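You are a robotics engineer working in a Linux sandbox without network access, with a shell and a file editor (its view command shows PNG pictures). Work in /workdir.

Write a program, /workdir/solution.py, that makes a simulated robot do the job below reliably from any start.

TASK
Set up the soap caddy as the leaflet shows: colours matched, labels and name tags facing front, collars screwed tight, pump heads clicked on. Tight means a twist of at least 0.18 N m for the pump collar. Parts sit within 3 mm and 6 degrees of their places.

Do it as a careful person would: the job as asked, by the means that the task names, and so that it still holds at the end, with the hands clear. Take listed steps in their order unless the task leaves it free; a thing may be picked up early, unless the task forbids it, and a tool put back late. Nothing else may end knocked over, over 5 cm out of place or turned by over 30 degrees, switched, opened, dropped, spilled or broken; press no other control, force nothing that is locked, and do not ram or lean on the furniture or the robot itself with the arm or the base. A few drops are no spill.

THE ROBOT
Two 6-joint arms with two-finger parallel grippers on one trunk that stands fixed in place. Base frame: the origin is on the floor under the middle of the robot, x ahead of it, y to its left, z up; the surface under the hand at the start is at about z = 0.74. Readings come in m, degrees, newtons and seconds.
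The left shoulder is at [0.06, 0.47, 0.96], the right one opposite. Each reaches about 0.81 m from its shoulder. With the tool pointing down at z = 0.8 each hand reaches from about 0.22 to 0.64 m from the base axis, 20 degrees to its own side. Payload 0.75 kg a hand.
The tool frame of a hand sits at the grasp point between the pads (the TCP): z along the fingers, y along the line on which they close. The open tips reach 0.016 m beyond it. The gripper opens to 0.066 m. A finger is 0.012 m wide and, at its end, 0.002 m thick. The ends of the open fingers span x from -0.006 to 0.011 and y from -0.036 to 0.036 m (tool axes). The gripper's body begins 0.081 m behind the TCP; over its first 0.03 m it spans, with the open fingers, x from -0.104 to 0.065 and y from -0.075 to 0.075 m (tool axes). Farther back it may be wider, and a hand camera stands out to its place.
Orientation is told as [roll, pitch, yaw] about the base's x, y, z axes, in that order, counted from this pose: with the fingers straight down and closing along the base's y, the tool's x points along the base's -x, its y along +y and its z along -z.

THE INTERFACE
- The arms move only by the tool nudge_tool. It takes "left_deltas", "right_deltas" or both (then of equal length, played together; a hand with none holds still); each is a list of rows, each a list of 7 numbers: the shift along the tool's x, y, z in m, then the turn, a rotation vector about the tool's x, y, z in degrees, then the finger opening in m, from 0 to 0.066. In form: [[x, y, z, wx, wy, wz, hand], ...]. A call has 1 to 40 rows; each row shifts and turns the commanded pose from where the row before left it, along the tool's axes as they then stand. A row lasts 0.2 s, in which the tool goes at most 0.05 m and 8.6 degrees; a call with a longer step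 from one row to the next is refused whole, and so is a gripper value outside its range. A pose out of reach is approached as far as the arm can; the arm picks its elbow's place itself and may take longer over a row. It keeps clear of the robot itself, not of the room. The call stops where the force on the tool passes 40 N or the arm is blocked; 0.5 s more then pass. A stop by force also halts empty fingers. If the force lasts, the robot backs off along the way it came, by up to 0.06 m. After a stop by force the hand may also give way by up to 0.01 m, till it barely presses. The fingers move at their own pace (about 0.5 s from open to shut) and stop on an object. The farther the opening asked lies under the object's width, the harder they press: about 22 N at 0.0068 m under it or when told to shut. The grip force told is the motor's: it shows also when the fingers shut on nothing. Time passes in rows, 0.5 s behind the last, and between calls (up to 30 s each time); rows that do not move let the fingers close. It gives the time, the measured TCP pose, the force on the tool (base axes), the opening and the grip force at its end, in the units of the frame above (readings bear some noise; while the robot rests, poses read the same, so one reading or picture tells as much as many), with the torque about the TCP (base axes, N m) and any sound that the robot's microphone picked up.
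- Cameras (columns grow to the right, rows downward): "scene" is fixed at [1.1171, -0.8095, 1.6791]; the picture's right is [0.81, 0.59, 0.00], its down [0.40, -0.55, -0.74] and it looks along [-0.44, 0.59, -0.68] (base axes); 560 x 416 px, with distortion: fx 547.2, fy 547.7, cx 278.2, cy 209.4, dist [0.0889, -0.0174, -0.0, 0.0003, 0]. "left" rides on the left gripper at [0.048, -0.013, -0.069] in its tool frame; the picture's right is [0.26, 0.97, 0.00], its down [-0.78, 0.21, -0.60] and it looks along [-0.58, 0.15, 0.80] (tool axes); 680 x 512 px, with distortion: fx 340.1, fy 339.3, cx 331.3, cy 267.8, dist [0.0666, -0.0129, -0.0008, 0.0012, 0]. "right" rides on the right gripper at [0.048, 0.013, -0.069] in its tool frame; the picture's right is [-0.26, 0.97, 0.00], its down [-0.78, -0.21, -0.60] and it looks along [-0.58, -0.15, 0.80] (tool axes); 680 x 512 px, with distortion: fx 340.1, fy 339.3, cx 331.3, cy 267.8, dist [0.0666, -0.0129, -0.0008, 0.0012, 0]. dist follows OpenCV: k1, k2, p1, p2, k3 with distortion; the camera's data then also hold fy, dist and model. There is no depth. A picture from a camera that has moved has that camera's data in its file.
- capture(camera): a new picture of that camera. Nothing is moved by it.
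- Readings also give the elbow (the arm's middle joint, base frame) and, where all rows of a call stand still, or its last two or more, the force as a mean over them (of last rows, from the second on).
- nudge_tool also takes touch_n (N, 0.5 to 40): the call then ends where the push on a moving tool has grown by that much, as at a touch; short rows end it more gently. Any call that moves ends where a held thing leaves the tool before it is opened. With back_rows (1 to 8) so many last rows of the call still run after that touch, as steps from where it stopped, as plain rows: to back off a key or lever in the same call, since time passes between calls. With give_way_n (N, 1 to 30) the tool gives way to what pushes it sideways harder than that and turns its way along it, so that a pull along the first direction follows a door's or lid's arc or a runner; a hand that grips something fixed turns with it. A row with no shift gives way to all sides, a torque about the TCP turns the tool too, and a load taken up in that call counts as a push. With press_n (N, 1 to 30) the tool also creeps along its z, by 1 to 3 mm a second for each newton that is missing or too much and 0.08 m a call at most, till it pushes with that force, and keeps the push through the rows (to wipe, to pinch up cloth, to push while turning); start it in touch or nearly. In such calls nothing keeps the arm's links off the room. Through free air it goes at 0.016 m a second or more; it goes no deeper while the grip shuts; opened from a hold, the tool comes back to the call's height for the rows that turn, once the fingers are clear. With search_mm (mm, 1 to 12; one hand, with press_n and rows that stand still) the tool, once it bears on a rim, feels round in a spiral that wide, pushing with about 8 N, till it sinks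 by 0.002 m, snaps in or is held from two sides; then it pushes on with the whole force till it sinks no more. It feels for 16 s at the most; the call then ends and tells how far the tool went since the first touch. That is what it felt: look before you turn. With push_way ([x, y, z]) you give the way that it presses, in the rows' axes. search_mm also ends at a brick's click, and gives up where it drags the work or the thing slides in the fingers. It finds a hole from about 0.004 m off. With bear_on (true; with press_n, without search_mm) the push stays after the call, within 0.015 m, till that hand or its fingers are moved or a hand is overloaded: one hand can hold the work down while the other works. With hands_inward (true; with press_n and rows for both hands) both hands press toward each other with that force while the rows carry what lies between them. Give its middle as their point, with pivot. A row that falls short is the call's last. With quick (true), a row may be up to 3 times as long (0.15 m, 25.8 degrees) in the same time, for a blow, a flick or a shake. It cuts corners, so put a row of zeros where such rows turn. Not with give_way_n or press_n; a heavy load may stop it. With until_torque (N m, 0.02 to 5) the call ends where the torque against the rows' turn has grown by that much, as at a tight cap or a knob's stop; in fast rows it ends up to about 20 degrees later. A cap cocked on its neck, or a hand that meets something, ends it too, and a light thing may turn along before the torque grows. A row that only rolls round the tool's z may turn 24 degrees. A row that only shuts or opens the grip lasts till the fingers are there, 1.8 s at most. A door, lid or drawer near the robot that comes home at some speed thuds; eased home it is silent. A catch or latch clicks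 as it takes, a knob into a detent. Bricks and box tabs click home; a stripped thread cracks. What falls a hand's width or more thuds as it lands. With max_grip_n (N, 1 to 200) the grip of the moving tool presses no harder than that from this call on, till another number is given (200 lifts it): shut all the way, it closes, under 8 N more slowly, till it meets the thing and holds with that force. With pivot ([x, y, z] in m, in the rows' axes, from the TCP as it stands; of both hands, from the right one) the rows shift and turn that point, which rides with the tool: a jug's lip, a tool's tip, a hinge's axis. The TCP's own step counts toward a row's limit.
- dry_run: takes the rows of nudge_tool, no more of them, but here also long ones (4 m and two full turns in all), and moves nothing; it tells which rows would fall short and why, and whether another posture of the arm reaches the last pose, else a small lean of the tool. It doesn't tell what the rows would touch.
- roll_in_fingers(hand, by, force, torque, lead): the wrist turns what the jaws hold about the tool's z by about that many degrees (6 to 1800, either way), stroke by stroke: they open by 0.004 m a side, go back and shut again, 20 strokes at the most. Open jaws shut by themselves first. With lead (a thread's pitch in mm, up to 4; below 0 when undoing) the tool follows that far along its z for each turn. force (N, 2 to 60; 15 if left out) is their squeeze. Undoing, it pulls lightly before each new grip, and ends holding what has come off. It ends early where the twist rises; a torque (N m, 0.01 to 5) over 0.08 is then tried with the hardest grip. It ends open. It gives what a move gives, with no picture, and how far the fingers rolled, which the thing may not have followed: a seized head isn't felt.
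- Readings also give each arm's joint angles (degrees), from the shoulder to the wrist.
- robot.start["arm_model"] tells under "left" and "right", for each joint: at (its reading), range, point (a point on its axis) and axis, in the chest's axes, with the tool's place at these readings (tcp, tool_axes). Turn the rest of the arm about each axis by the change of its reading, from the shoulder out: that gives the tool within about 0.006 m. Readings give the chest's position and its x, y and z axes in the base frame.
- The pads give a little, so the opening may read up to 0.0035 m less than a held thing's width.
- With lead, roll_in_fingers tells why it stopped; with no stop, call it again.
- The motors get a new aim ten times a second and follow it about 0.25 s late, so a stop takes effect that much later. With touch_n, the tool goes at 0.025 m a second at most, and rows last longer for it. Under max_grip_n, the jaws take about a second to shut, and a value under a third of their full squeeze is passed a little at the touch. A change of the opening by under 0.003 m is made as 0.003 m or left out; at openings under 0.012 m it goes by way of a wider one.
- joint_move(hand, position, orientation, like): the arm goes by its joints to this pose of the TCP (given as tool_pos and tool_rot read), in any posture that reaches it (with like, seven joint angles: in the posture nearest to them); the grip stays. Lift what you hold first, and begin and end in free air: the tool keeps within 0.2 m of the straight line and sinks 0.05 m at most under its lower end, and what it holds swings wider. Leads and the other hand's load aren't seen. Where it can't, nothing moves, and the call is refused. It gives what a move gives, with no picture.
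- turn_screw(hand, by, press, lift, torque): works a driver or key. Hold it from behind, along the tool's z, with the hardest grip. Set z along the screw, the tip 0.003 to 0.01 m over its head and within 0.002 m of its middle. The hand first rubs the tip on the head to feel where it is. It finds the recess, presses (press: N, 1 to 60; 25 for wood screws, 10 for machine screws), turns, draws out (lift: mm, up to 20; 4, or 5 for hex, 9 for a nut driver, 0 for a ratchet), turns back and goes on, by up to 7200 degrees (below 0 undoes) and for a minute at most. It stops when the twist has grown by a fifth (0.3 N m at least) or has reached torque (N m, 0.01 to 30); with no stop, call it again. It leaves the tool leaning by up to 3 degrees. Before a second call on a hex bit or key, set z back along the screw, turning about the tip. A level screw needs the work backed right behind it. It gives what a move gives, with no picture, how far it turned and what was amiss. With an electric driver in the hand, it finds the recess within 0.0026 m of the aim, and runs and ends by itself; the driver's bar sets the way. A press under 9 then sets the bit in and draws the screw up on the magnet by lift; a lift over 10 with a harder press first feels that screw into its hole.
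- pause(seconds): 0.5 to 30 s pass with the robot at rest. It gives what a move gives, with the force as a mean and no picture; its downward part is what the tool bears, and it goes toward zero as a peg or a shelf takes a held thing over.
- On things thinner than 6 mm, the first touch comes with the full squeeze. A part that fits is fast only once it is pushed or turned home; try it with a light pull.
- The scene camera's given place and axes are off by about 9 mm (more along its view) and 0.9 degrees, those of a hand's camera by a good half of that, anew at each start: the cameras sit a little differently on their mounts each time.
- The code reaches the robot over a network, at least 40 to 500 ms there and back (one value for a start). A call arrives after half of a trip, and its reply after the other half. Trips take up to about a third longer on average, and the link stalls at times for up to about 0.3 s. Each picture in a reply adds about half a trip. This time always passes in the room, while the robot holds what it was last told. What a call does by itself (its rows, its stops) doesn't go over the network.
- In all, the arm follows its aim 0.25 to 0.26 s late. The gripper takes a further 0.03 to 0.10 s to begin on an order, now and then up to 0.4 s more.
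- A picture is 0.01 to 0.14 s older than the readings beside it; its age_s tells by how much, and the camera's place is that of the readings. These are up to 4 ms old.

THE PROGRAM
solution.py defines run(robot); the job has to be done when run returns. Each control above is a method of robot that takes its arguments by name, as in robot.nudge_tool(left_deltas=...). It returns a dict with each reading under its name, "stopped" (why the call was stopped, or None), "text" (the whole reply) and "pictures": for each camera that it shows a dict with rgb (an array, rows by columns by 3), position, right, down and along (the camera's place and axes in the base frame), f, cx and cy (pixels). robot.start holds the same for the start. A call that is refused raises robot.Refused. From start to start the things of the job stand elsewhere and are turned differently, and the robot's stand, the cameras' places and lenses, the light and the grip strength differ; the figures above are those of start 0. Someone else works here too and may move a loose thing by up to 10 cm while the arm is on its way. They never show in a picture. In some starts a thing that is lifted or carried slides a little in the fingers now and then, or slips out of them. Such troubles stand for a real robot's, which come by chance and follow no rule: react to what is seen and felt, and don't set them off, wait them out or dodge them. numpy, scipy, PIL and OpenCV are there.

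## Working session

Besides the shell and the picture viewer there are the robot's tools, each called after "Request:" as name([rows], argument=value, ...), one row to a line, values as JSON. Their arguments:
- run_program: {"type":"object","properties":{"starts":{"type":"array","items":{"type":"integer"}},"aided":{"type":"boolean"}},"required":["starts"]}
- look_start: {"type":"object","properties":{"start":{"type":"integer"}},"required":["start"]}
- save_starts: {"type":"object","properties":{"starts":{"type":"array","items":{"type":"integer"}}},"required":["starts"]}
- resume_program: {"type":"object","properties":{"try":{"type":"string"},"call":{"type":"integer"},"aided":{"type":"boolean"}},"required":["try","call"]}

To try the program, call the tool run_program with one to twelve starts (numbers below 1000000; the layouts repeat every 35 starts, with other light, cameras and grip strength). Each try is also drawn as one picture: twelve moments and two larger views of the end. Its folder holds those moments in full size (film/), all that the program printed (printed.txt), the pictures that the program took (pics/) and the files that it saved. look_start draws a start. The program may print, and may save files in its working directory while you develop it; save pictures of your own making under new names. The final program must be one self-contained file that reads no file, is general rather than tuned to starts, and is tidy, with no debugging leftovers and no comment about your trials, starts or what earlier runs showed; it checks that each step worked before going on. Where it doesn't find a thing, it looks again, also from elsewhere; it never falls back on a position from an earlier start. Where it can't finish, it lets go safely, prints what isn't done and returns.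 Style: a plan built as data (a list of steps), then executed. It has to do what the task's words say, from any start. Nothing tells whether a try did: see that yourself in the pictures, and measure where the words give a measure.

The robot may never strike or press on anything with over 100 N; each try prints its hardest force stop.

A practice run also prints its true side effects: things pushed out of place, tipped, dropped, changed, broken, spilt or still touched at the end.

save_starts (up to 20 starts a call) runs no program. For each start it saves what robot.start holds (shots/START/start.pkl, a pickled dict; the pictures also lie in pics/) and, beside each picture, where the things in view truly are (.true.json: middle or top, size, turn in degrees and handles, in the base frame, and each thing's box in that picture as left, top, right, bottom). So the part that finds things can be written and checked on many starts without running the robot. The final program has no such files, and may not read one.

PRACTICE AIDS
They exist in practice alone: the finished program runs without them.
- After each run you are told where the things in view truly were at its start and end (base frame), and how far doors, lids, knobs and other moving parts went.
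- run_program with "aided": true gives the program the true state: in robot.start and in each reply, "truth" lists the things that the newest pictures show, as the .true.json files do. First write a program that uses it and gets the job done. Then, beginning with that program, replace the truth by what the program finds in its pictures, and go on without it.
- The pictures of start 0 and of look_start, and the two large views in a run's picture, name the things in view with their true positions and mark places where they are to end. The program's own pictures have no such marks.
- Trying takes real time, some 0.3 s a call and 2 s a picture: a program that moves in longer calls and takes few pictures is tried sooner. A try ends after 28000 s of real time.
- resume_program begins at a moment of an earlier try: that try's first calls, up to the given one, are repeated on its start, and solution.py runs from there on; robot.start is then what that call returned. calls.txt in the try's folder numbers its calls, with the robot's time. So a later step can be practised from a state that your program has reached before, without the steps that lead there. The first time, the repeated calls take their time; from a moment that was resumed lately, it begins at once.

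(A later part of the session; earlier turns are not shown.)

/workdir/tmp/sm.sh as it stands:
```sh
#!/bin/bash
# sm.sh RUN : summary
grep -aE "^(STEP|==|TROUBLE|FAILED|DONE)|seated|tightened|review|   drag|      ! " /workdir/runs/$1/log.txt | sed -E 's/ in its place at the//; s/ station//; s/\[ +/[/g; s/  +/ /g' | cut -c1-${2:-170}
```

```bash
cd /workdir; cat dev/k_hands.py
```

```text
# ---------------------------------------------------------------------- taking things and putting them

def sliding(shift, turn):
    """The doubt, in the tool's axes, of a thing that may have slid between the pads."""
    return spread((shift, 0.1 * shift, shift), (0.3 * turn, turn, 0.3 * turn))


Fit = namedtuple("Fit", "base seat way entry enough lift sight corner lean", defaults=(None, None))
FITS = {
    "tag": Fit("caddy", (SLOT_X, 0, 20), UP, 14, 3, 28, 10, (2, 22), (3, 8)),
    "bottle": Fit("caddy", (POCKET_X, 0, 8), UP, 26, 4, 40, 25, (23, 23), (7, 7)),
    "pump": Fit("bottle", (0, 0, 7.5), UP, 111.5, 4, 125, 45),
    "collar": Fit("bottle", (0, 0, 115.7), UP, 35, 9, 25, 0),
    "clip": Fit("bottle", (0, 0, 123.8), np.array([1.0, 0, 0]), 18, 3, 40, 6),
    "head": Fit("bottle", (0, 0, 136.9), UP, 13.6, 1.5, 25, 0),
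}
COLLAR_HOME, THREAD_PITCH, FIRM_TWIST = 107.8, 3.175, 0.23
SEATED_DOUBTS = {"tag": flat(0.3, 0.5), "bottle": flat(0.3, 0.5), "pump": spread((1, 1, 0.2), (0.7, 0.7, 0)),
                 "collar": spread((0.3, 0.3, 1.5), (2, 2, 0)), "clip": flat(1.5, 4),
                 "head": spread((0.3, 0.3, 1), (0.5, 0.5, 4))}
LEAN_IN = [(-3, -4, 4, 1), (-3, -4, -2.5, 1), (3.5, -4, -4, 1), (2.5, 3.5, -4.5, 1), (1.5, 2.5, -11, 0.2)]


class Hands(Finder):
    """What the arms do with any kind of thing."""

    def sighted(self, arm, thing, is_sure=False):
        """Look at a thing; a faint match will do if there is little doubt that it is there."""
        if self.look(arm).get(thing, 0) < (0.3 if is_sure or thing.is_faint else 0.5):
            thing.missed = DOUBTFUL
            raise Trouble(f"the {thing} is not where it was")

    def grasp(self, arm, thing, hold, way):
        """Come to a thing from a way off, in the world's axes, and shut the fingers on it."""
        arm.opening = hold.opening
        self.travel(arm, arm.solve(pose(way) @ thing.frame @ hold.tool)[0], [arm.solve(thing.frame @ hold.tool)[0]])
        self.sighted(arm, thing)
        arm.line(pose(12 * unit(way)) @ thing.frame @ hold.tool)
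        self.sighted(arm, thing, is_sure=True)
        arm.reach(thing.frame @ hold.tool, 1.2)
        self.look(arm)
        arm.grip(0)
        if abs(arm.width + 1 - hold.width) > 2.5:
            print('      width', state(arm), rel(arm.tool, thing, hold.tool)); self.look(arm)
            thing.missed, thing.failed_holds = DOUBTFUL, thing.failed_holds + [hold]
            raise Trouble(f"the fingers did not get a proper hold of the {thing}")
        if not arm.other.held:
            thing.last_site = Site(thing.parent, thing.local, FITS[thing.kind].lift * UP)
        thing.attach(arm.tool)
        arm.held, arm.hold = thing, hold
        self.centre_in_fingers(arm)
        arm.hold = hold._replace(tool=inverse(thing.local))

    def take(self, arm, thing, hold):
        """Grip a thing and lift it out of where it stands."""
        self.grasp(arm, thing, hold, HOVER * UP)
        start = arm.frame
        arm.free_spot = carry(raised(start, FITS[thing.kind].lift), FINGERTIP)
        arm.line(raised(start, 12), pace=6, free=False)
        arm.line(raised(start, FITS[thing.kind].lift), pace=15, free=False)
        self.see_held(arm)

    def hand_over(self, giver, hold):
        """Pass what an arm holds to the other arm."""
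        thing, joints = giver.held, plan_meeting(giver, self.room(), hold)
        if joints is None:
            raise Trouble(f"the {thing} cannot be passed from hand to hand")
        self.travel(giver, joints)
        self.see_held(giver)
        thing.loosen(sliding(2, 2), giver.hold.point)
        self.grasp(giver.other, thing, hold, -APPROACH * (thing.frame @ hold.tool)[:3, 2])
        print('      passed', state(giver), state(giver.other))
        giver.held, giver.free_spot = None, carry(giver.frame, FINGERTIP - APPROACH * UP)
        giver.grip(giver.hold.opening)
        giver.back_out()
        self.see_held(giver.other)

    def centre_in_fingers(self, arm):
        """Shut fingers have the thing midway between them, and square to their pads."""
        thing, point = arm.held, carry(arm.held.local, arm.hold.point)
        aslant = np.degrees(thing.local[1, 2])
        thing.loosen(spread((0.5, 0.5 + abs(point[1]), 0.5), (1 + abs(aslant), 1, 3)), arm.hold.point)
        rows = thing.rows_against(arm.tool, carry(thing.frame, arm.hold.point))
        self.belief.measure(np.array([rows[1], np.cross(thing.local[:3, 2], (0, 1, 0)) @ rows[3:]]),
                            -np.array([point[1], thing.local[1, 2]]), np.diag([0.2, 0.01]) ** 2)

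    def see_held(self, arm, watchers=()):
        """Measure anew how a thing sits in the fingers, where it may have slid. The farther it would have
        to have slid, the better the pictures have to match."""
        thing, shots = arm.held, [self.shot(each) for each in (*watchers, arm)]
        for shot in shots:
            self.fit(shot, [other for other in self.things if other is not thing])
        kept, fits, points = self.belief.keep(), [], np.array([(0, 0, 0), arm.hold.point])
        for start, shift, turn in ((None, 0.5, 0.7), (None, 4, 5), (None, 8, 15), (inverse(arm.hold.tool), 1.5, 2)):
            self.belief.restore(kept)
            if start is not None:
                thing.put(arm.tool, start, spread(0.4, 0.5))
            before = carry(thing.local, points)
            thing.loosen(sliding(shift, turn), arm.hold.point)
            for shot in shots:
                self.fit_together(shot, [thing], 0.0)
            outlines = [outline for outline in (shot.outline(thing) for shot in shots) if len(outline) >= 12]
            slid = max(map(size, carry(thing.local, points) - before))
            fits.append((np.mean([outline.match() for outline in outlines] or 0) - 0.01 * (shift + slid), self.belief.keep()))
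        match, best = max(fits, key=lambda fit: fit[0])
        self.belief.restore(best)
        dbg_held(self, arm, shots, [round(f[0], 2) for f in fits], inhand(arm))
        if match < 0.25 and not thing.is_fast:
            raise Trouble(f"the {thing} cannot be made out in the fingers")

    def see_home(self, arm, base, seat, watchers):
        """See how the held thing sits in its seat. A bottle that is let go leaning rocks and throws its clip off,
        so the hand at a clip or a head moves till the bottle stands upright and the clip is all the way on."""
        thing, way = arm.held, (base.frame @ seat)[:3, :3] @ FITS[arm.held.kind].way
        if thing.kind not in ("clip", "head"):
            return self.see_held(arm, watchers)
        for tries_left in (3, 2, 1, 0):
            arm.relax()
            standing = base.local
            base.loosen(spread(0, (0.7, 0.7, 0)))
            try:
                self.see_held(arm, watchers)
                shift, out = -seat[2, 3] * base.frame[:3, 2] * (1, 1, 0), self.way_out(thing, base, seat)
                if thing.kind == "clip" and out < 6:
                    shift -= max(out - 0.5, 0) * way + max((thing.frame - base.frame @ seat)[2, 3] - 1.5, 0) * UP
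                print('      ease', -seat[2, 3] * base.frame[:2, 2], rel(thing, base, seat), shift, fine(self, base))
            finally:
                base.put(self.caddy, standing, SEATED_DOUBTS["bottle"])
            if size(shift) < 1 or not tries_left:
                return
            arm.line(pose(shift) @ arm.frame, pace=3)

    def let_go(self, arm):
        """Take the load off, open the fingers and lift them clear."""
        arm.relax()
        if arm.held.kind in ('clip', 'head'): print('      relaxed', state(arm), fine(self, arm.held))
        arm.held.attach(None)
        arm.held = None
        arm.grip(arm.hold.opening)
        arm.line(raised(arm.frame, HOVER), pace=10)

    def watch(self, worker, point, later):
        """Bring the other arm's camera to look at a point from across the worker's own line of sight.
        Returns the arms that watch now: that one, or none."""
        sight = point - (worker.shoulder.frame @ chain(later[0])[6] @ worker.camera.local)[:3, 3]
        joints = self.viewpoint(worker.other, point, 160, 25, [sight, sight * (1, 1, 0)], later, spare=45)
        path = None if joints is None else route(worker.other, self.room(worker.other), joints)
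        if not path:
            return []
        worker.other.opening = OPEN
        worker.other.fly(path)
        return [worker.other]

    def tool_for(self, arm, base, seat, out, aside=(0, 0)):
        """The tool's pose at which the held thing is a way out of its seat, and aside of it.
        A clip tips so easily between the fingers that the hand does not follow its tipping."""
        way, held = FITS[arm.held.kind].way, arm.held.local
        if arm.held.kind == "clip":
            held = pose(carry(held, arm.hold.point), arm.hold.tool[:3, :3].T) @ pose(-arm.hold.point)
        shift = out * way + aside[0] * np.cross((0, 1, 0), way) + (0, aside[1], 0)
        return base.frame @ seat @ pose(shift) @ inverse(held)

    def way_out(self, thing, base, seat):
        """How far a thing is from its seat, along the way by which it goes in."""
        return (inverse(base.frame @ seat) @ thing.frame)[:3, 3] @ FITS[thing.kind].way

    def line_up(self, arm, base, seat):
        """Bring the held thing just before its seat, and measure how the two stand to each other.
        Returns the arms that watch."""
        fit = FITS[arm.held.kind]
        joints = arm.solve(np.array([self.tool_for(arm, base, seat, out) for out in (fit.entry + 8, 0)]))[0]
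        hover = arm.solve(raised(self.tool_for(arm, base, seat, fit.entry + 8), 20))[0]
        self.travel(arm, hover, joints)
        watchers = self.watch(arm, carry(base.frame @ seat, fit.entry * fit.way + fit.sight * UP), joints)
        self.see_held(arm, watchers)
        arm.line(self.tool_for(arm, base, seat, fit.entry + 8), pace=8)
        sights = [self.look(arm)]
        print('      own', rel(arm.held, base, seat), inhand(arm), err(self, arm.held))
        for watcher in watchers:
            arm.held.loosen(sliding(1.5, 1.5) + spread(0.3, 0.7), arm.hold.point)
            sights.append(self.look(watcher))
            print('      obs', rel(arm.held, base, seat), inhand(arm), err(self, arm.held))
        matches = [sight[each] for sight in sights for each in (base, self.caddy) if each in sight]
        if max(matches, default=1) < 0.25 and not base.is_faint:
            base.missed = self.caddy.missed = DOUBTFUL
            raise Trouble(f"the {base} is not where it was")
        return watchers

    def lean_in(self, arm, base, seat, attempt):
        """Dip one corner of the held thing into its opening, slide it against the walls and straighten it."""
        thing, fit = arm.held, FITS[arm.held.kind]
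        options = []
        for signs in itertools.product((-1, 1), repeat=2):
            corner, tools = np.r_[np.multiply(signs, fit.corner), 0], []
            for x, y, out, lean in LEAN_IN:
                axes = spin(np.radians(lean * np.array([-signs[1] * fit.lean[1], signs[0] * fit.lean[0], 0])))
                place = corner + np.r_[np.multiply(signs, (x, y)), fit.entry + out]
                tools.append(base.frame @ seat @ pose(place, axes) @ pose(-corner) @ inverse(thing.local))
            joints, costs = arm.solve(np.array(tools))
            gap = self.room(arm, without=[base]).gaps(arm.balls(joints), enough=8.0).min()
            options.append((costs.max() - 0.5 * gap, tools))
        options.sort(key=lambda option: option[0])
        options = [tools for cost, tools in options if cost <= options[0][0] + 1.5]
        first, *others = options[attempt % len(options)]
        arm.line(first, pace=6)
        arm.glide(*others)
        print('      lean', rel(thing, base, seat))
        if self.way_out(thing, base, seat) > fit.entry - 5:
            self.jiggle(arm, others[-1])

    def jiggle(self, arm, tool):
        """Free a thing that has stuck on its way in: bear on it, turning it to and fro as it circles a little."""
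        middle = (tool @ arm.held.local)[:3, 3]
        arm.glide(*[pose(middle) @ upright(np.cos(turn), np.sin(turn), 0, 2.5 * np.sin(turn)) @ pose(-middle) @ tool
                    for turn in np.radians(range(90, 721, 90))], tool, pace=3.0)
        self.caddy.loosen(flat(0.7, 0.7))
        print('      jiggled', mm(arm.miss(tool, arm.held.local[:3, 3])))

    def push_home(self, arm, base, seat):
        """Lower the held thing into its seat, and press lightly. Stop if it stands on something on the way."""
        thing = arm.held
        for out in np.arange(0, self.way_out(thing, base, seat) - 8, 24)[::-1]:
            arm.line(self.tool_for(arm, base, seat, out), pace=6, free=False)
            if self.way_out(thing, base, seat) > out + 10:
                return
        arm.press(self.tool_for(arm, base, seat, 0), -2.5 * UP, thing.local[:3, 3])
        if self.way_out(thing, base, seat) > 2.5:
            self.jiggle(arm, self.tool_for(arm, base, seat, -1))

    def slide_on(self, arm, base, seat):
        """Slide the held clip round the stem, but not so far that the bottle leans. Stop if a prong catches."""
        point = arm.held.local[:3, 3]
        mouth, midway, home = [raised(self.tool_for(arm, base, seat, out), 1.5) for out in (15, 7, 0.6)]
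        arm.reach(mouth, 0.9, point)
        print('      mouth', rel(arm.held, base, seat))
        arm.line(midway, pace=3)
        print('      midway', rel(arm.held, base, seat))
        if size(arm.miss(midway, point)[:2]) < 3:
            arm.reach(home, 0.9, point)
        print('      slid', rel(arm.held, base, seat), state(arm))

    def press_on(self, arm, base, seat):
        """Lower the held head onto the spigot and click it on."""
        head, entry = arm.held, FITS["head"].entry
        arm.reach(self.tool_for(arm, base, seat, entry + 3), 1.0, head.local[:3, 3])
        print('      reach', rel(head, base, seat))
        arm.line(self.tool_for(arm, base, seat, entry - 4), pace=4, free=False)
        print('      down', rel(head, base, seat))
        self.click(arm, base, seat)

    def click(self, arm, base, seat):
        """Press the held head down, harder and harder till it snaps. Stop if it has missed the spigot."""
        head, aside = arm.held, np.zeros(2)
        for force in range(3, 22, 3):
            out = self.way_out(head, base, seat)
            if force > 9 and out > FITS["head"].entry - 2.5:
                break
            aside -= (inverse(base.frame) @ head.frame)[:2, 3]
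            arm.press(self.tool_for(arm, base, seat, max(out - 3, 0), aside), -force * UP, head.local[:3, 3])
            print('      press', force, rel(head, base, seat), state(arm), fine(self, base) if force > 3 else '')
            if "snap" in arm.reply["text"]:
                break
        if "snap" not in arm.reply["text"]:
            arm.grip(0)
        head.is_fast = "snap" in arm.reply["text"]

    def insert(self, arm, base, seat):
        """Put the held thing into its seat, and see that it is there."""
        thing, fit = arm.held, FITS[arm.held.kind]
        way = (base.frame @ seat)[:3, :3] @ fit.way
        for attempt in range(4):
            watchers = self.line_up(arm, base, seat)
            if fit.corner:
                self.lean_in(arm, base, seat, attempt)
            if not fit.corner or self.way_out(thing, base, seat) < fit.entry - 5:
                {"clip": self.slide_on, "head": self.press_on}.get(thing.kind, self.push_home)(arm, base, seat)
                self.see_home(arm, base, seat, watchers)
                print('      home', rel(thing, base, seat), state(arm), err(self, thing))
                if thing.is_fast or self.way_out(thing, base, seat) < fit.enough:
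                    return
            arm.line(pose((fit.entry + 10 - self.way_out(thing, base, seat)) * way) @ arm.frame, pace=6, free=False)
        raise Trouble(f"the {thing} does not go into its place")

    def leave_in(self, arm, base, seat):
        """Let go of the held thing in its seat, and see how it sits."""
        thing = arm.held
        self.let_go(arm)
        self.caddy.loosen(flat(0.3, 0.2))
        thing.put(base, seat, SEATED_DOUBTS[thing.kind])
        self.sighted(arm, thing, is_sure=True)
        print('   seated', rel(thing, base, seat), err(self, thing), self.robot.calls, yaws(self, arm))

    def regrip(self, thing, site):
        """Take hold of a thing that is at a site, more or less. Returns the arm, and the arms that watch."""
        arm, hold, *_ = easiest(self.arms.values(), self.room(without=[thing]), thing.kind, site._replace(way=UP))
        if arm is None:
            raise Trouble(f"the {thing} does not sit as it should, and is out of reach")
        print('== regrip', thing, rel(thing, site.base, site.seat))
        self.grasp(arm, thing, hold, HOVER * UP)
        return arm, self.watch(arm, thing.frame[:3, 3], [arm.joints])

    def straighten(self, thing, site):
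        """Bring a thing that sits askew to its place, without lifting it."""
        (arm, watchers), is_clip = self.regrip(thing, site), thing.kind == "clip"
        arm.reach(raised(self.tool_for(arm, site.base, site.seat, 0.6 * is_clip), is_clip), 0.9, thing.local[:3, 3])
        self.see_home(arm, site.base, site.seat, watchers)
        self.leave_in(arm, site.base, site.seat)

    def press_again(self, head, site):
        """Press a head that was not heard to snap. If it still is not, it has to be seen to be home."""
        arm, watchers = self.regrip(head, site)
        self.click(arm, site.base, site.seat)
        self.see_home(arm, site.base, site.seat, watchers)
        if not head.is_fast and self.way_out(head, site.base, site.seat) > FITS["head"].enough:
            raise Trouble("the head does not click on")
        head.is_fast = True
        self.leave_in(arm, site.base, site.seat)

    def set_down(self, arm, site):
        """Stand the held thing on an open surface."""
        thing = arm.held
        self.travel(arm, arm.solve(site.frame @ pose(site.way) @ inverse(thing.local))[0])
        self.see_held(arm)
        arm.line(raised(site.frame, 6) @ inverse(thing.local), pace=6)
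        arm.glide(raised(site.frame, -2.5) @ inverse(thing.local))
        place = upright(*thing.frame[:2, 3], site.frame[2, 3], yaw_of(thing.frame))
        self.let_go(arm)
        thing.put(None, place, flat(1.5, 2))
        self.sighted(arm, thing)

    def tighten(self, collar):
        """Screw a collar down stroke by stroke. Near its end the turn goes in small steps, till the twist is firm."""
        bottle = collar.parent
        arm, stroke = plan_stroke(self.arms.values(), self.room(without=[collar]), carry(bottle.frame, COLLAR_HOME * UP))
        if arm is None:
            raise Trouble("no arm can turn the collar")
        print('   stroke', arm.side, len(stroke), 180 - tilt_of(stroke[0]))
        sinking = THREAD_PITCH * STROKE_STEP / 360

        def path(lower=0.0):
            return list(arm.solve(np.array([pose(collar.frame[:3, 3] - lower * (0.5 + k * sinking) * UP) @ tool
                                            for k, tool in enumerate(stroke)]))[0])

        arm.opening = STROKE_OPENING
        self.travel(arm, arm.solve(pose(collar.frame[:3, 3] + HOVER * UP) @ stroke[0])[0], later=path())
        self.sighted(arm, collar)
        arm.line(pose(collar.frame[:3, 3]) @ stroke[0], pace=8)
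        idle, steps_left, is_tight = [], (collar.local[2, 3] - COLLAR_HOME) / sinking, False
        while not is_tight and steps_left > -60:
            self.sighted(arm, collar)
            turn, done = path(lower=1.0), 0
            arm.grip(0)
            while abs(arm.width + 1 - HOLDS["collar"][0].width) < 2.5 and done < len(turn) - 1 and not is_tight:
                count = int(np.clip(steps_left - 10, 1, len(turn) - 1 - done))
                done, steps_left = done + count, steps_left - count
                collar.local[2, 3] = COLLAR_HOME + max(steps_left, 0) * sinking
                arm.follow(turn[done - count + 1:done + 1], free=False, start=turn[done - count])
                is_tight = arm.twist() > FIRM_TWIST + np.clip(np.median(idle or [0.1]), 0.02, 0.1)
                idle.append(arm.twist())
            arm.relax()
            arm.grip(STROKE_OPENING)
            if not done:
                break
            if not is_tight:
                arm.follow(path()[done::-1])
        arm.line(raised(arm.frame, HOVER), pace=10)
        collar.loosen(spread((0.1, 0.1, 2), 0))
        self.sighted(arm, collar)
        print('   tightened', is_tight, round(steps_left), np.array(idle), rel(collar, bottle), err(self, collar))
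        if not is_tight or collar.local[2, 3] > COLLAR_HOME + 3:
            raise Trouble("the collar is not tight")
        collar.is_fast = True

    def drag(self, target):
        """Give the caddy one pull toward a pose, with shut fingers in a pocket."""
        caddy = self.caddy
        leg, slack, pull, end = plan_pull(self.arms.values(), self.room(without=[caddy]), caddy, target)
        arm, tool = leg.arm, leg.site.seat @ leg.hold.tool
        arm.opening = 0.0
        self.travel(arm, arm.solve(raised(caddy.frame @ tool, HOVER))[0])
        self.sighted(arm, caddy)
        arm.line(caddy.frame @ tool, pace=10)
        arm.free_spot, caddy.missed = None, DOUBTFUL
        arm.line(caddy.frame @ pose(slack) @ tool, pace=6, free=False)
        arm.shove(caddy.frame @ pose(slack + pull) @ tool, FINGERTIP)
        arm.relax()
        back = pose(-0.6 * caddy.frame[:3, :3] @ slack) @ arm.frame
        arm.line(back, raised(back, HOVER), pace=10)
        caddy.put(None, end, flat(4 + 0.1 * size(pull), 2 + 0.06 * size(pull)))
        print('   drag', desc(leg, caddy), leg.hold.point, slack, pull, 'predicted', mm(step_between(target, caddy.frame)))
        self.locate(caddy)
```

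```bash
cd /workdir; cat dev/m_job.py dev/w_run.py
```

```text
# ---------------------------------------------------------------------- the job

ROUND_PARTS = ("pump", "collar")
CADDY_SPOTS = [upright(x, y, 0) for x, ys in ((-43, (-37, -18, 0, 18, 37)), (-15, (-30, 0, 30)), (15, (0,))) for y in ys]
FROM_BEHIND = [(0, 1, 0), (0.85, 0, 0.5)]
UNDOABLE, ALLOWED_SHIFT, ALLOWED_TURN = 100.0, 1.8, 3.0


class Job(Hands):
    """Where each part belongs, and getting it there."""

    def places(self, kind, colour, any_way_round=False):
        """The sites at which a part of a kind is in its place at the station of a colour."""
        fit = FITS[kind]
        base, = self.all(fit.base, None if fit.base == "caddy" else colour)
        station = pose((0, PITCH * (COLOURS.index(colour) - 1) * (base is self.caddy), 0))
        return [Site(base, station @ upright(*fit.seat, yaw), (fit.entry + 12) * fit.way)
                for yaw in (range(0, 360, 30) if kind in ROUND_PARTS or any_way_round else [0])]

    def occupant(self, kind, colour):
        place = self.places(kind, colour)[0]
        return next((thing for thing in self.all(kind) if thing.parent is place.base and not thing.lost
                     and size(thing.local[:3, 3] - place.seat[:3, 3]) < 16), None)

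    def part_for(self, kind, colour):
        """The part for a station: the one of its colour, or one that is there, in a hand or still loose."""
        held = [arm.held for arm in self.arms.values() if arm.held and arm.held.kind == kind]
        loose = sorted((thing for thing in self.all(kind) if thing.parent is None), key=lambda thing: thing.frame[1, 3])
        return next(filter(None, [*self.all(kind, colour), self.occupant(kind, colour), *held, *loose]))

    def rests(self, thing, room):
        """Where a thing can be put down on its way: in the empty places of its kind, or on free ground.
        A clip may sit on a stem any way round, also on its own."""
        sites = [site for colour in COLOURS if thing.kind in ("tag", "bottle", "pump", "clip")
                 and self.occupant(thing.kind, colour) in (None, thing)
                 for site in self.places(thing.kind, colour, thing.kind == "clip")[colour == thing.colour:]]
        return sites + ([] if thing.kind in ("tag", "pump") else self.free_ground(thing, room))

    def free_ground(self, thing, room):
        return free_spots(room, thing.kind, spots(range(-80, 181, 35), range(-385, 386, 35)))

    def next_leg(self, thing, goals):
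        """How best to go on bringing a thing to a goal, from where it stands or is held. A tag may go from hand to hand."""
        arms, room, holder = self.arms.values(), self.room(without=[thing]), self.holder_of(thing)
        if holder:
            fetch = [(holder, [holder.hold._replace(tool=inverse(thing.local))], np.zeros(1))]
        else:
            source = Site(thing.parent, thing.local, FITS[thing.kind].lift * UP)
            fetch = choices_at(arms, room, thing.kind, source, thing.failed_holds)
        leg = plan_carry(arms, room, thing.kind, fetch, goals, functools.cache(lambda: self.rests(thing, room)))
        if thing.kind != "tag":
            return leg
        first = cheapest(Leg(arm, holds[costs.argmin()], None, costs.min()) for arm, holds, costs in fetch)
        return cheapest([leg, plan_passes(first, easiest(arms, room, "tag", goals[0]))])

    def deposit(self, arm, site):
        """Leave the held thing at a site."""
        thing = arm.held
        thing.next_site = site
        if site.base is None:
            return self.set_down(arm, site)
        self.insert(arm, site.base, site.seat)
        height = max(self.way_out(thing, site.base, site.seat), 0) if thing.kind == "collar" else 0
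        self.leave_in(arm, site.base, raised(site.seat, height))

    def bring(self, thing, goals):
        """Bring a thing to one of the goals, by way of rests or of the other hand if need be."""
        for _ in range(5):
            leg = self.next_leg(thing, goals)
            if leg.arm is None:
                break
            arm = leg.arm
            print('==', thing, desc(leg, thing), leg.site.frame[:3, 3], 'passes', len(leg.passes))
            if arm.held is not thing:
                self.take(arm, thing, leg.hold)
            for hold in leg.passes:
                self.hand_over(arm, hold)
                arm = arm.other
            self.deposit(arm, leg.site)
            if any(leg.site is goal for goal in goals):
                return
        raise Trouble(f"the {thing} cannot be brought to its place")

    def rehearse(self, carries, spot, later):
        """What it would cost to do carries with the caddy at a spot; what can wait counts for a tenth."""
        kept, total = self.belief.keep(), 0.0
        self.caddy.local = spot
        for carry_now, weight in [*zip(carries, itertools.repeat(1.0)), *zip(later, itertools.repeat(0.1))]:
            thing, goals = self.part_for(*carry_now), self.places(*carry_now)
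            total += weight * min(self.next_leg(thing, goals).cost, UNDOABLE)
            thing.put(goals[0].base, goals[0].seat, spread(0, 0))
        self.belief.restore(kept)
        return total

    def find_parts(self):
        """Find every part; the tags' holders are under the tags."""
        for arm in self.arms.values():
            arm.relax()
        self.find_lost()
        for holder, tag in zip(self.all("holder"), self.all("tag")):
            holder.local, holder.lost = tag.frame.copy(), False

    def clear_way(self, colour):
        """If a bottle keeps the hands from a tag, stand that bottle behind the tray."""
        tag, = self.all("tag", colour)
        bottle = min(self.all("bottle"), key=lambda bottle: size((bottle.frame - tag.frame)[:2, 3]))
        source = Site(None, tag.frame, FITS["tag"].lift * UP)
        hindered, free = [easiest(self.arms.values(), self.room(without=gone), "tag", source).cost
                          for gone in ([tag], [tag, bottle])]
        if hindered > free + 0.7 or self.holder_of(bottle):
            sites = free_spots(self.room(without=[bottle]), "bottle", spots([-170], range(-400, -279, 30)))
            self.bring(bottle, [site for site in sites if site.frame[0, 0] > 0.99])

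    def arrange_caddy(self, carries, later=()):
        """Draw the caddy to where the arms can best do the carries, unless it stands well enough."""
        costs = [self.rehearse(carries, spot, later) for spot in CADDY_SPOTS]
        target = CADDY_SPOTS[np.argmin(costs)]
        print('   spots', np.array(costs))
        for _ in range(7):
            miss, cost = step_between(self.caddy.frame, target), self.rehearse(carries, self.caddy.frame, later)
            print('   caddy miss', mm(miss), round(cost, 1))
            if size(miss[:2]) + 100 * abs(miss[5]) < 4 or (abs(np.degrees(miss[5])) < 3 and cost < 1.15 * min(costs) + 2):
                return
            self.drag(target)
        raise Trouble("the caddy does not come to where it is needed")

    def put(self, kind, colour):
        """Put a part in its place at the station of a colour."""
        thing, goals = self.part_for(kind, colour), self.places(kind, colour)
        if thing is self.occupant(kind, colour) and (kind != "clip" or abs(yaw_of(thing.local)) < 20):
            return
        if kind == "tag" and not thing.parent and self.next_leg(thing, goals).arm is None:
            self.arrange_caddy([(kind, colour)])
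        self.bring(thing, goals)

    def fasten(self, kind, colour):
        """Screw a collar tight or click a head on, unless that is done."""
        self.put(kind, colour)
        thing = self.occupant(kind, colour)
        if not thing.is_fast:
            self.tighten(thing) if kind == "collar" else self.press_again(thing, self.places(kind, colour)[0])

    def check(self, kind, colour):
        """Look afresh at a part that sits loosely: put it back if it has gone, and straighten it if it has shifted."""
        self.fasten(kind, colour) if kind == "head" else self.put(kind, colour)
        thing, place = self.occupant(kind, colour), self.places(kind, colour)[0]
        thing.loosen(SEATED_DOUBTS[kind])
        self.locate(thing, FROM_BEHIND)
        miss = step_between(place.frame, thing.frame)
        print('   check', thing, mm(miss), err(self, thing), yaws(self, None))
        if size(miss[:3]) > ALLOWED_SHIFT or abs(np.degrees(miss[5])) > ALLOWED_TURN:
            if thing is self.occupant(kind, colour):
                self.straighten(thing, place)
            raise Trouble(f"the {thing} does not sit as it should")

    def note_drop(self, thing):
        """A thing has slipped out: it is likely to be where it came from or was going, or else straight below."""
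        x, y = thing.frame[:2, 3]
        sites = [site for site in (thing.last_site, thing.next_site) if site and size(site.frame[:2, 3] - (x, y)) < 15]
        base, seat, _ = sites[0] if sites else (None, upright(x, y, ground(x, y), yaw_of(thing.frame)), None)
        thing.put(base, seat, spread(3, (1, 1, 5)))
        thing.missed = DOUBTFUL

    def recover(self):
        """After trouble: note what has dropped, open empty fingers and draw the hands back."""
        for arm in self.arms.values():
            if arm.held and (arm.held.is_fast or arm.width < 0.4 * arm.hold.width):
                self.note_drop(arm.held)
                arm.held = None
            if arm.held:
                arm.held.put(arm.tool, inverse(arm.hold.tool), sliding(3, 3) + spread(0.3, 1))
            arm.relax()
            if not arm.held and not arm.opening and arm.width > 1:
                arm.grip(min(arm.width + 16, OPEN))
            arm.back_out()

    def attempt(self, step):
        """Do a step, with further tries after trouble. Returns None, or what went wrong in the end."""
        trouble = None
        for thing in self.things:
            thing.is_faint = False
        for _ in range(5):
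            try:
                if trouble:
                    self.recover()
                if step.action not in (Job.find_parts, Job.withdraw):
                    self.review()
                return step.action(self, *step.arguments)
            except (Trouble, self.robot.Refused) as error:
                trouble = str(error)
                print('TROUBLE', step.text, ':', trouble, self.robot.calls)
            except NotFound as error:
                return str(error)
            except (ArithmeticError, LookupError, TypeError, ValueError, AttributeError) as error:
                trouble = repr(error)
                print('TROUBLE CRASH', step.text, traceback.format_exc())
        return trouble

    def withdraw(self):
        """Put what is still held back where it was taken, or else on free ground; then take the hands away."""
        self.recover()
        for arm in self.arms.values():
            if arm.held:
                thing, room = arm.held, self.room(without=self.missing)
                choice = [(arm, [arm.hold._replace(tool=inverse(thing.local))], 0)]
                back, *others = best_legs(choice, room, [thing.last_site, *self.free_ground(thing, room)])
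                self.set_down(arm, (back if back.arm else cheapest(others)).site)
        for arm in self.arms.values():
            self.park(arm)

    def work(self, plan):
        """Go through the steps. After one that fails the hands let go, and stop if the rest depends on it."""
        for number, step in enumerate(plan):
            trouble = self.attempt(step)
            if trouble:
                say(f"Could not {step.text}: {trouble}.")
                if self.attempt(PLAN[-1]) or step.action in (Job.find_parts, Job.put, Job.fasten):
                    say("Not done:", "; ".join(later.text for later in plan[number:]))
                    return


Step = namedtuple("Step", "text action arguments")
CARRIES = {kind: [(kind, colour) for colour in COLOURS[::way]]
           for kind, way in (("tag", -1), ("bottle", -1), ("pump", 1), ("collar", 1), ("clip", -1), ("head", 1))}
AFTER_TAGS = [each for kind in CARRIES if kind != "tag" for each in CARRIES[kind]]


def steps_for(kind, *actions):
    """For each station in turn, a step for each of the texts, actions and kinds of parts."""
    return [Step(text.format(colour), action, (*(other or [kind]), colour))
            for _, colour in CARRIES[kind] for text, action, *other in actions]


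PLAN = [
    Step("find the parts", Job.find_parts, ()),
    *[Step(f"clear the way to the {colour} tag", Job.clear_way, (colour,)) for colour in COLOURS],
    Step("draw the caddy within reach for the tags", Job.arrange_caddy, (CARRIES["tag"], AFTER_TAGS)),
    *steps_for("tag", ("put the {} name tag into its slot", Job.put)),
    Step("draw the caddy within reach for the rest", Job.arrange_caddy, (AFTER_TAGS,)),
    *steps_for("bottle", ("stand the {} bottle in its pocket", Job.put)),
    *steps_for("pump", ("put a pump into the {} bottle", Job.put)),
    *steps_for("collar", ("put a collar on the {} bottle", Job.put), ("screw the {} bottle's collar tight", Job.fasten)),
    *steps_for("clip", ("slide the {} lock clip on", Job.put)),
    *steps_for("head", ("see that the {} lock clip sits right", Job.check, "clip"),
               ("click a head onto the {} bottle", Job.fasten)),
    *steps_for("head", ("see that the {} bottle's head faces front", Job.check)),
    Step("take the hands away", Job.withdraw, ()),
]


def run(robot):
    kit = find_kit(robot.start["pictures"]["scene"])
    for camera in ("scene", "left", "right"):
        if kit is None:
            kit = find_kit(robot.capture(camera=camera)["pictures"][camera])
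    if kit is None:
        say("Nothing is done: the trays with the parts were not found.")
    else:
        Job(robot, kit).work(PLAN)
```

```bash
cd /workdir/tmp; for s in 183 206 209; do echo "######## $s"; ./sm.sh 062_start$s 200 | awk '/STEP 21/{on=1} on' | head -50; done
```

```text
######## 183
STEP 21 slide the purple lock clip on call 816 t 1833.5 cpu 321
== purple clip right lean 48 az 180 down w21.8 cost 8.94 [-46.99 -73.35 132.08] passes 0
 seated [0.2 1.32 0.01 -0. -0. 0.19] truth-belief [0.35 1.14 0.16] 868 TRUE c(0,0,-271d)
== purple clip left lean 42 az 92 down w21.8 cost 4.47 [60. 315. 4.] passes 0
== purple clip left lean 12 az 270 down w21.8 cost 0.87 [-50.35 71.02 132.07] passes 0
 seated [1.36 -0.66 -0. -0. 0. -2.52] truth-belief [-0.49 0.99 -0.01] 928 TRUE c(1,-1,-3d)
STEP 22 slide the orange lock clip on call 929 t 2014.1 cpu 338
== orange clip right lean 30 az 180 up w21.8 cost 8.42 [-45. -315. 4.] passes 0
== orange clip right lean 48 az 270 down w21.8 cost 5.81 [-48.71 -1.05 132.11] passes 0
 seated [0.97 1.18 -0. -0.01 0. 3.51] truth-belief [0.15 1.27 -0.11] 991 TRUE c(1,1,-87d) c(1,-1,-3d)
== orange clip left lean 36 az 95 down w21.8 cost 0.82 [-48.63 -1.71 132.11] passes 0
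 seated [-0.12 -0.09 -0. -0. 0. -2.72] truth-belief [0.2 0.57 -0.19] 1041 TRUE c(0,-1,-3d) c(1,-1,-3d)
STEP 23 slide the teal lock clip on call 1042 t 2195.9 cpu 359
== teal clip right lean 36 az 180 down w21.8 cost 0.92 [-46.83 -73.25 132. ] passes 0
 seated [0.31 0.64 -0. -0. 0. 2.03] truth-belief [-0.38 1.44 0.05] 1083 TRUE c(0,1,1d) c(0,-1,-3d) c(1,-1,-3d)
STEP 24 see that the teal lock clip sits right call 1084 t 2261.8 cpu 365
STEP 25 click a head onto the teal bottle call 1087 t 2265.5 cpu 365
== head left lean 36 az 150 down w23.6 cost 1.00 [-47.33 -73.44 145.08] passes 0
 ! 2314.2 ['heard: snap']
 seated [-0.18 0.08 0.23 0. -0.55 -0.29] truth-belief [0.58 2.05 0.8 ] 1140 TRUE c(-1,1,1d) c(0,-1,-3d) c(1,-1,-3d) h(-0,1,0d)
STEP 26 see that the orange lock clip sits right call 1141 t 2337.0 cpu 373
== regrip orange clip [-0.3 -0.16 -0.04 -0. 0.05 -4.33]
 seated [0.08 -0.54 -0. 0. 0. -0.68] truth-belief [0.18 0.77 -0.46] 1166 TRUE c(-1,1,1d) c(0,-1,0d) c(1,-1,-3d) h(-0,1,0d)
TROUBLE see that the orange lock clip sits right : the orange clip does not sit as it should 1167
STEP 27 click a head onto the orange bottle call 1173 t 2383.5 cpu 379
== head left lean 24 az 140 down w23.6 cost 0.38 [-48.86 -1.38 145.47] passes 0
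 ! 2430.9 ['heard: snap']
 seated [-0.18 -0.06 -0.26 0.11 -0.02 0.78] truth-belief [-0.11 1.04 0.16] 1209 TRUE c(-1,1,1d) c(1,-1,-3d) h(-0,1,0d) h(-0,-0,0d)
STEP 28 see that the purple lock clip sits right call 1210 t 2440.5 cpu 385
== regrip purple clip [1.08 -0.71 -0.01 -0.01 0.01 -3.34]
 seated [0.67 -0.18 -0. -0. -0. 1.21] truth-belief [0.31 0.99 -0.55] 1231 TRUE c(-1,1,2d) c(1,-0,2d) h(-0,0,1d) h(-0,-0,0d)
TROUBLE see that the purple lock clip sits right : the purple clip does not sit as it should 1232
 review orange tag
STEP 29 click a head onto the purple bottle call 1241 t 2499.0 cpu 395
== head left lean 18 az 150 down w23.6 cost 0.19 [-50.15 70.98 145.6 ] passes 0
 ! 2545.0 ['heard: snap']
 seated [0.16 -0.06 0.5 0.05 0.3 -0.19] truth-belief [0.86 -70.77 -0.49] 1277 TRUE c(-1,1,2d) c(0,-0,2d) h(-0,0,1d) h(-0,-0,0d)
STEP 30 see that the teal bottle's head faces front call 1278 t 2554.1 cpu 401
STEP 31 see that the orange bottle's head faces front call 1281 t 2560.8 cpu 402
STEP 32 see that the purple bottle's head faces front call 1284 t 2564.8 cpu 403
STEP 33 take the hands away call 1287 t 2567.8 cpu 403
DONE call 1292 t 2581.2 cpu 403
######## 206
STEP 21 slide the purple lock clip on call 819 t 1774.6 cpu 327
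== purple clip right lean 48 az 180 down w21.8 cost 8.40 [-49.59 -69.18 132.04] passes 0
 seated [0.42 1.55 0.01 -0. 0. 0.24] truth-belief [-2.66 0.42 0.02] 855 TRUE c(0,1,-269d)
== purple clip left lean 42 az 91 down w21.8 cost 4.36 [60. 350. 4.] passes 0
== purple clip left lean 18 az 60 down w21.8 cost 0.53 [-53.51 75.7 132.43] passes 0
 seated [-0.76 0.03 -0. -0. 0. 0.93] truth-belief [-1.54 0.07 -0.5 ] 935 TRUE c(0,1,1d)
STEP 22 slide the orange lock clip on call 936 t 1954.3 cpu 346
== orange clip right lean 36 az 180 up w21.8 cost 7.77 [-45. -315. 4.] passes 0
== orange clip right lean 48 az 270 down w21.8 cost 4.81 [-51.86 2.94 132.4 ] passes 0
 seated [-0.87 -0.57 -0.01 -0. -0. 2.9 ] truth-belief [-2.41 0.98 -0.5 ] 1003 TRUE c(-1,1,-85d) c(0,1,1d)
== orange clip left lean 36 az 95 down w21.8 cost 1.01 [-51.81 2.93 132.52] passes 0
 seated [0.13 0.05 -0. -0. 0. 0.86] truth-belief [-1.16 -0.07 -0.41] 1038 TRUE c(1,-1,1d) c(0,1,1d)
STEP 23 slide the teal lock clip on call 1039 t 2106.1 cpu 364
== teal clip right lean 30 az 180 down w21.8 cost 0.79 [-50.22 -69.3 132.27] passes 0
 seated [0.35 0.65 -0.01 0. 0. 1.6 ] truth-belief [-2.11 -0.49 -0.51] 1088 TRUE c(0,1,1d) c(1,-1,1d) c(0,1,1d)
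STEP 24 see that the teal lock clip sits right call 1089 t 2175.8 cpu 372
STEP 25 click a head onto the teal bottle call 1092 t 2179.3 cpu 373
== head left lean 36 az 150 down w23.6 cost 1.33 [-50.38 -69.32 145.64] passes 0
 ! 2228.9 ['heard: snap']
 seated [0.15 0.35 0.33 -0.06 -0.14 -1.54] truth-belief [-1.47 0.33 -0.39] 1131 TRUE c(0,1,1d) c(1,-1,1d) c(0,0,2d) h(1,-0,-2d)
STEP 26 see that the orange lock clip sits right call 1132 t 2236.4 cpu 377
STEP 27 click a head onto the orange bottle call 1135 t 2240.9 cpu 377
== head left lean 24 az 139 up w23.6 cost 0.38 [-52.11 2.91 145.62] passes 0
 ! 2301.5 ['heard: snap']
 seated [-0.27 -0.18 0.49 0.17 -0.37 -0.32] truth-belief [-1.35 -0.32 -0.64] 1174 TRUE c(0,1,1d) c(1,-1,2d) c(0,0,2d) h(1,-0,-2d) h(-0,-1,0d)
STEP 28 see that the purple lock clip sits right call 1175 t 2309.3 cpu 382
STEP 29 click a head onto the purple bottle call 1178 t 2316.3 cpu 383
== head left lean 12 az 150 down w23.6 cost 0.16 [-53.9 75.02 145.59] passes 0
TROUBLE click a head onto the purple bottle : the head is not where it was 1181
 review head
== head left lean 18 az 149 down w23.6 cost 0.19 [-53.91 74.89 145.66] passes 0
 seated [-0.25 -0.36 -0.41 0.08 0.11 -0.35] truth-belief [-0.9 -71.3 0.39] 1244 TRUE c(0,1,1d) c(1,-1,2d) h(1,-0,-1d) h(-0,-1,0d)
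== regrip head [-0.25 -0.36 -0.41 0.08 0.11 -0.35]
 seated [-0.4 -0.08 0.15 -0.09 -0.29 -4.76] truth-belief [-1.76 -0.04 -0.16] 1283 TRUE c(0,0,2d) c(1,-1,2d) h(1,1,-1d) h(-0,-1,0d) h(-0,-1,-5d)
STEP 30 see that the teal bottle's head faces front call 1284 t 2457.5 cpu 401
STEP 31 see that the orange bottle's head faces front call 1287 t 2463.8 cpu 402
STEP 32 see that the purple bottle's head faces front call 1290 t 2468.6 cpu 402
== regrip head [-0.45 -0.03 0.14 -0.25 -0.27 -5. ]
 seated [-0.39 -0.19 0.15 0.02 -0.23 -0.8 ] truth-belief [-0.52 -71.57 -0.01] 1313 TRUE c(0,0,2d) c(1,-1,2d) h(1,1,-1d) h(-0,-1,0d)
TROUBLE see that the purple bottle's head faces front : the head does not sit as it should 1314
STEP 33 take the hands away call 1319 t 2507.9 cpu 408
DONE call 1324 t 2526.0 cpu 408
######## 209
STEP 21 slide the purple lock clip on call 843 t 1722.3 cpu 358
== purple clip right lean 54 az 179 down w21.8 cost 10.06 [-50.93 -69.04 132.45] passes 0
 seated [-0.65 -0.25 0.01 -0. -0. 1.47] truth-belief [1.68 -0.19 -0.4 ] 878 TRUE c(-1,-1,-270d)
== purple clip left lean 42 az 93 down w21.8 cost 5.35 [60. 315. 4.] passes 0
== purple clip left lean 6 az 270 up w21.8 cost 1.73 [-54.77 75.1 132.58] passes 0
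TROUBLE slide the purple lock clip on : the purple clip is not where it was 1044
 review purple clip
FAILED Could not slide the purple lock clip on: not found: purple clip.
STEP 33 take the hands away call 1126 t 2180.5 cpu 494
FAILED Not done: slide the purple lock clip on; slide the orange lock clip on; slide the teal lock clip on; see that the teal lock clip sits right; click a head onto the teal bottle; see that the oran
DONE call 1130 t 2199.2 cpu 494
```

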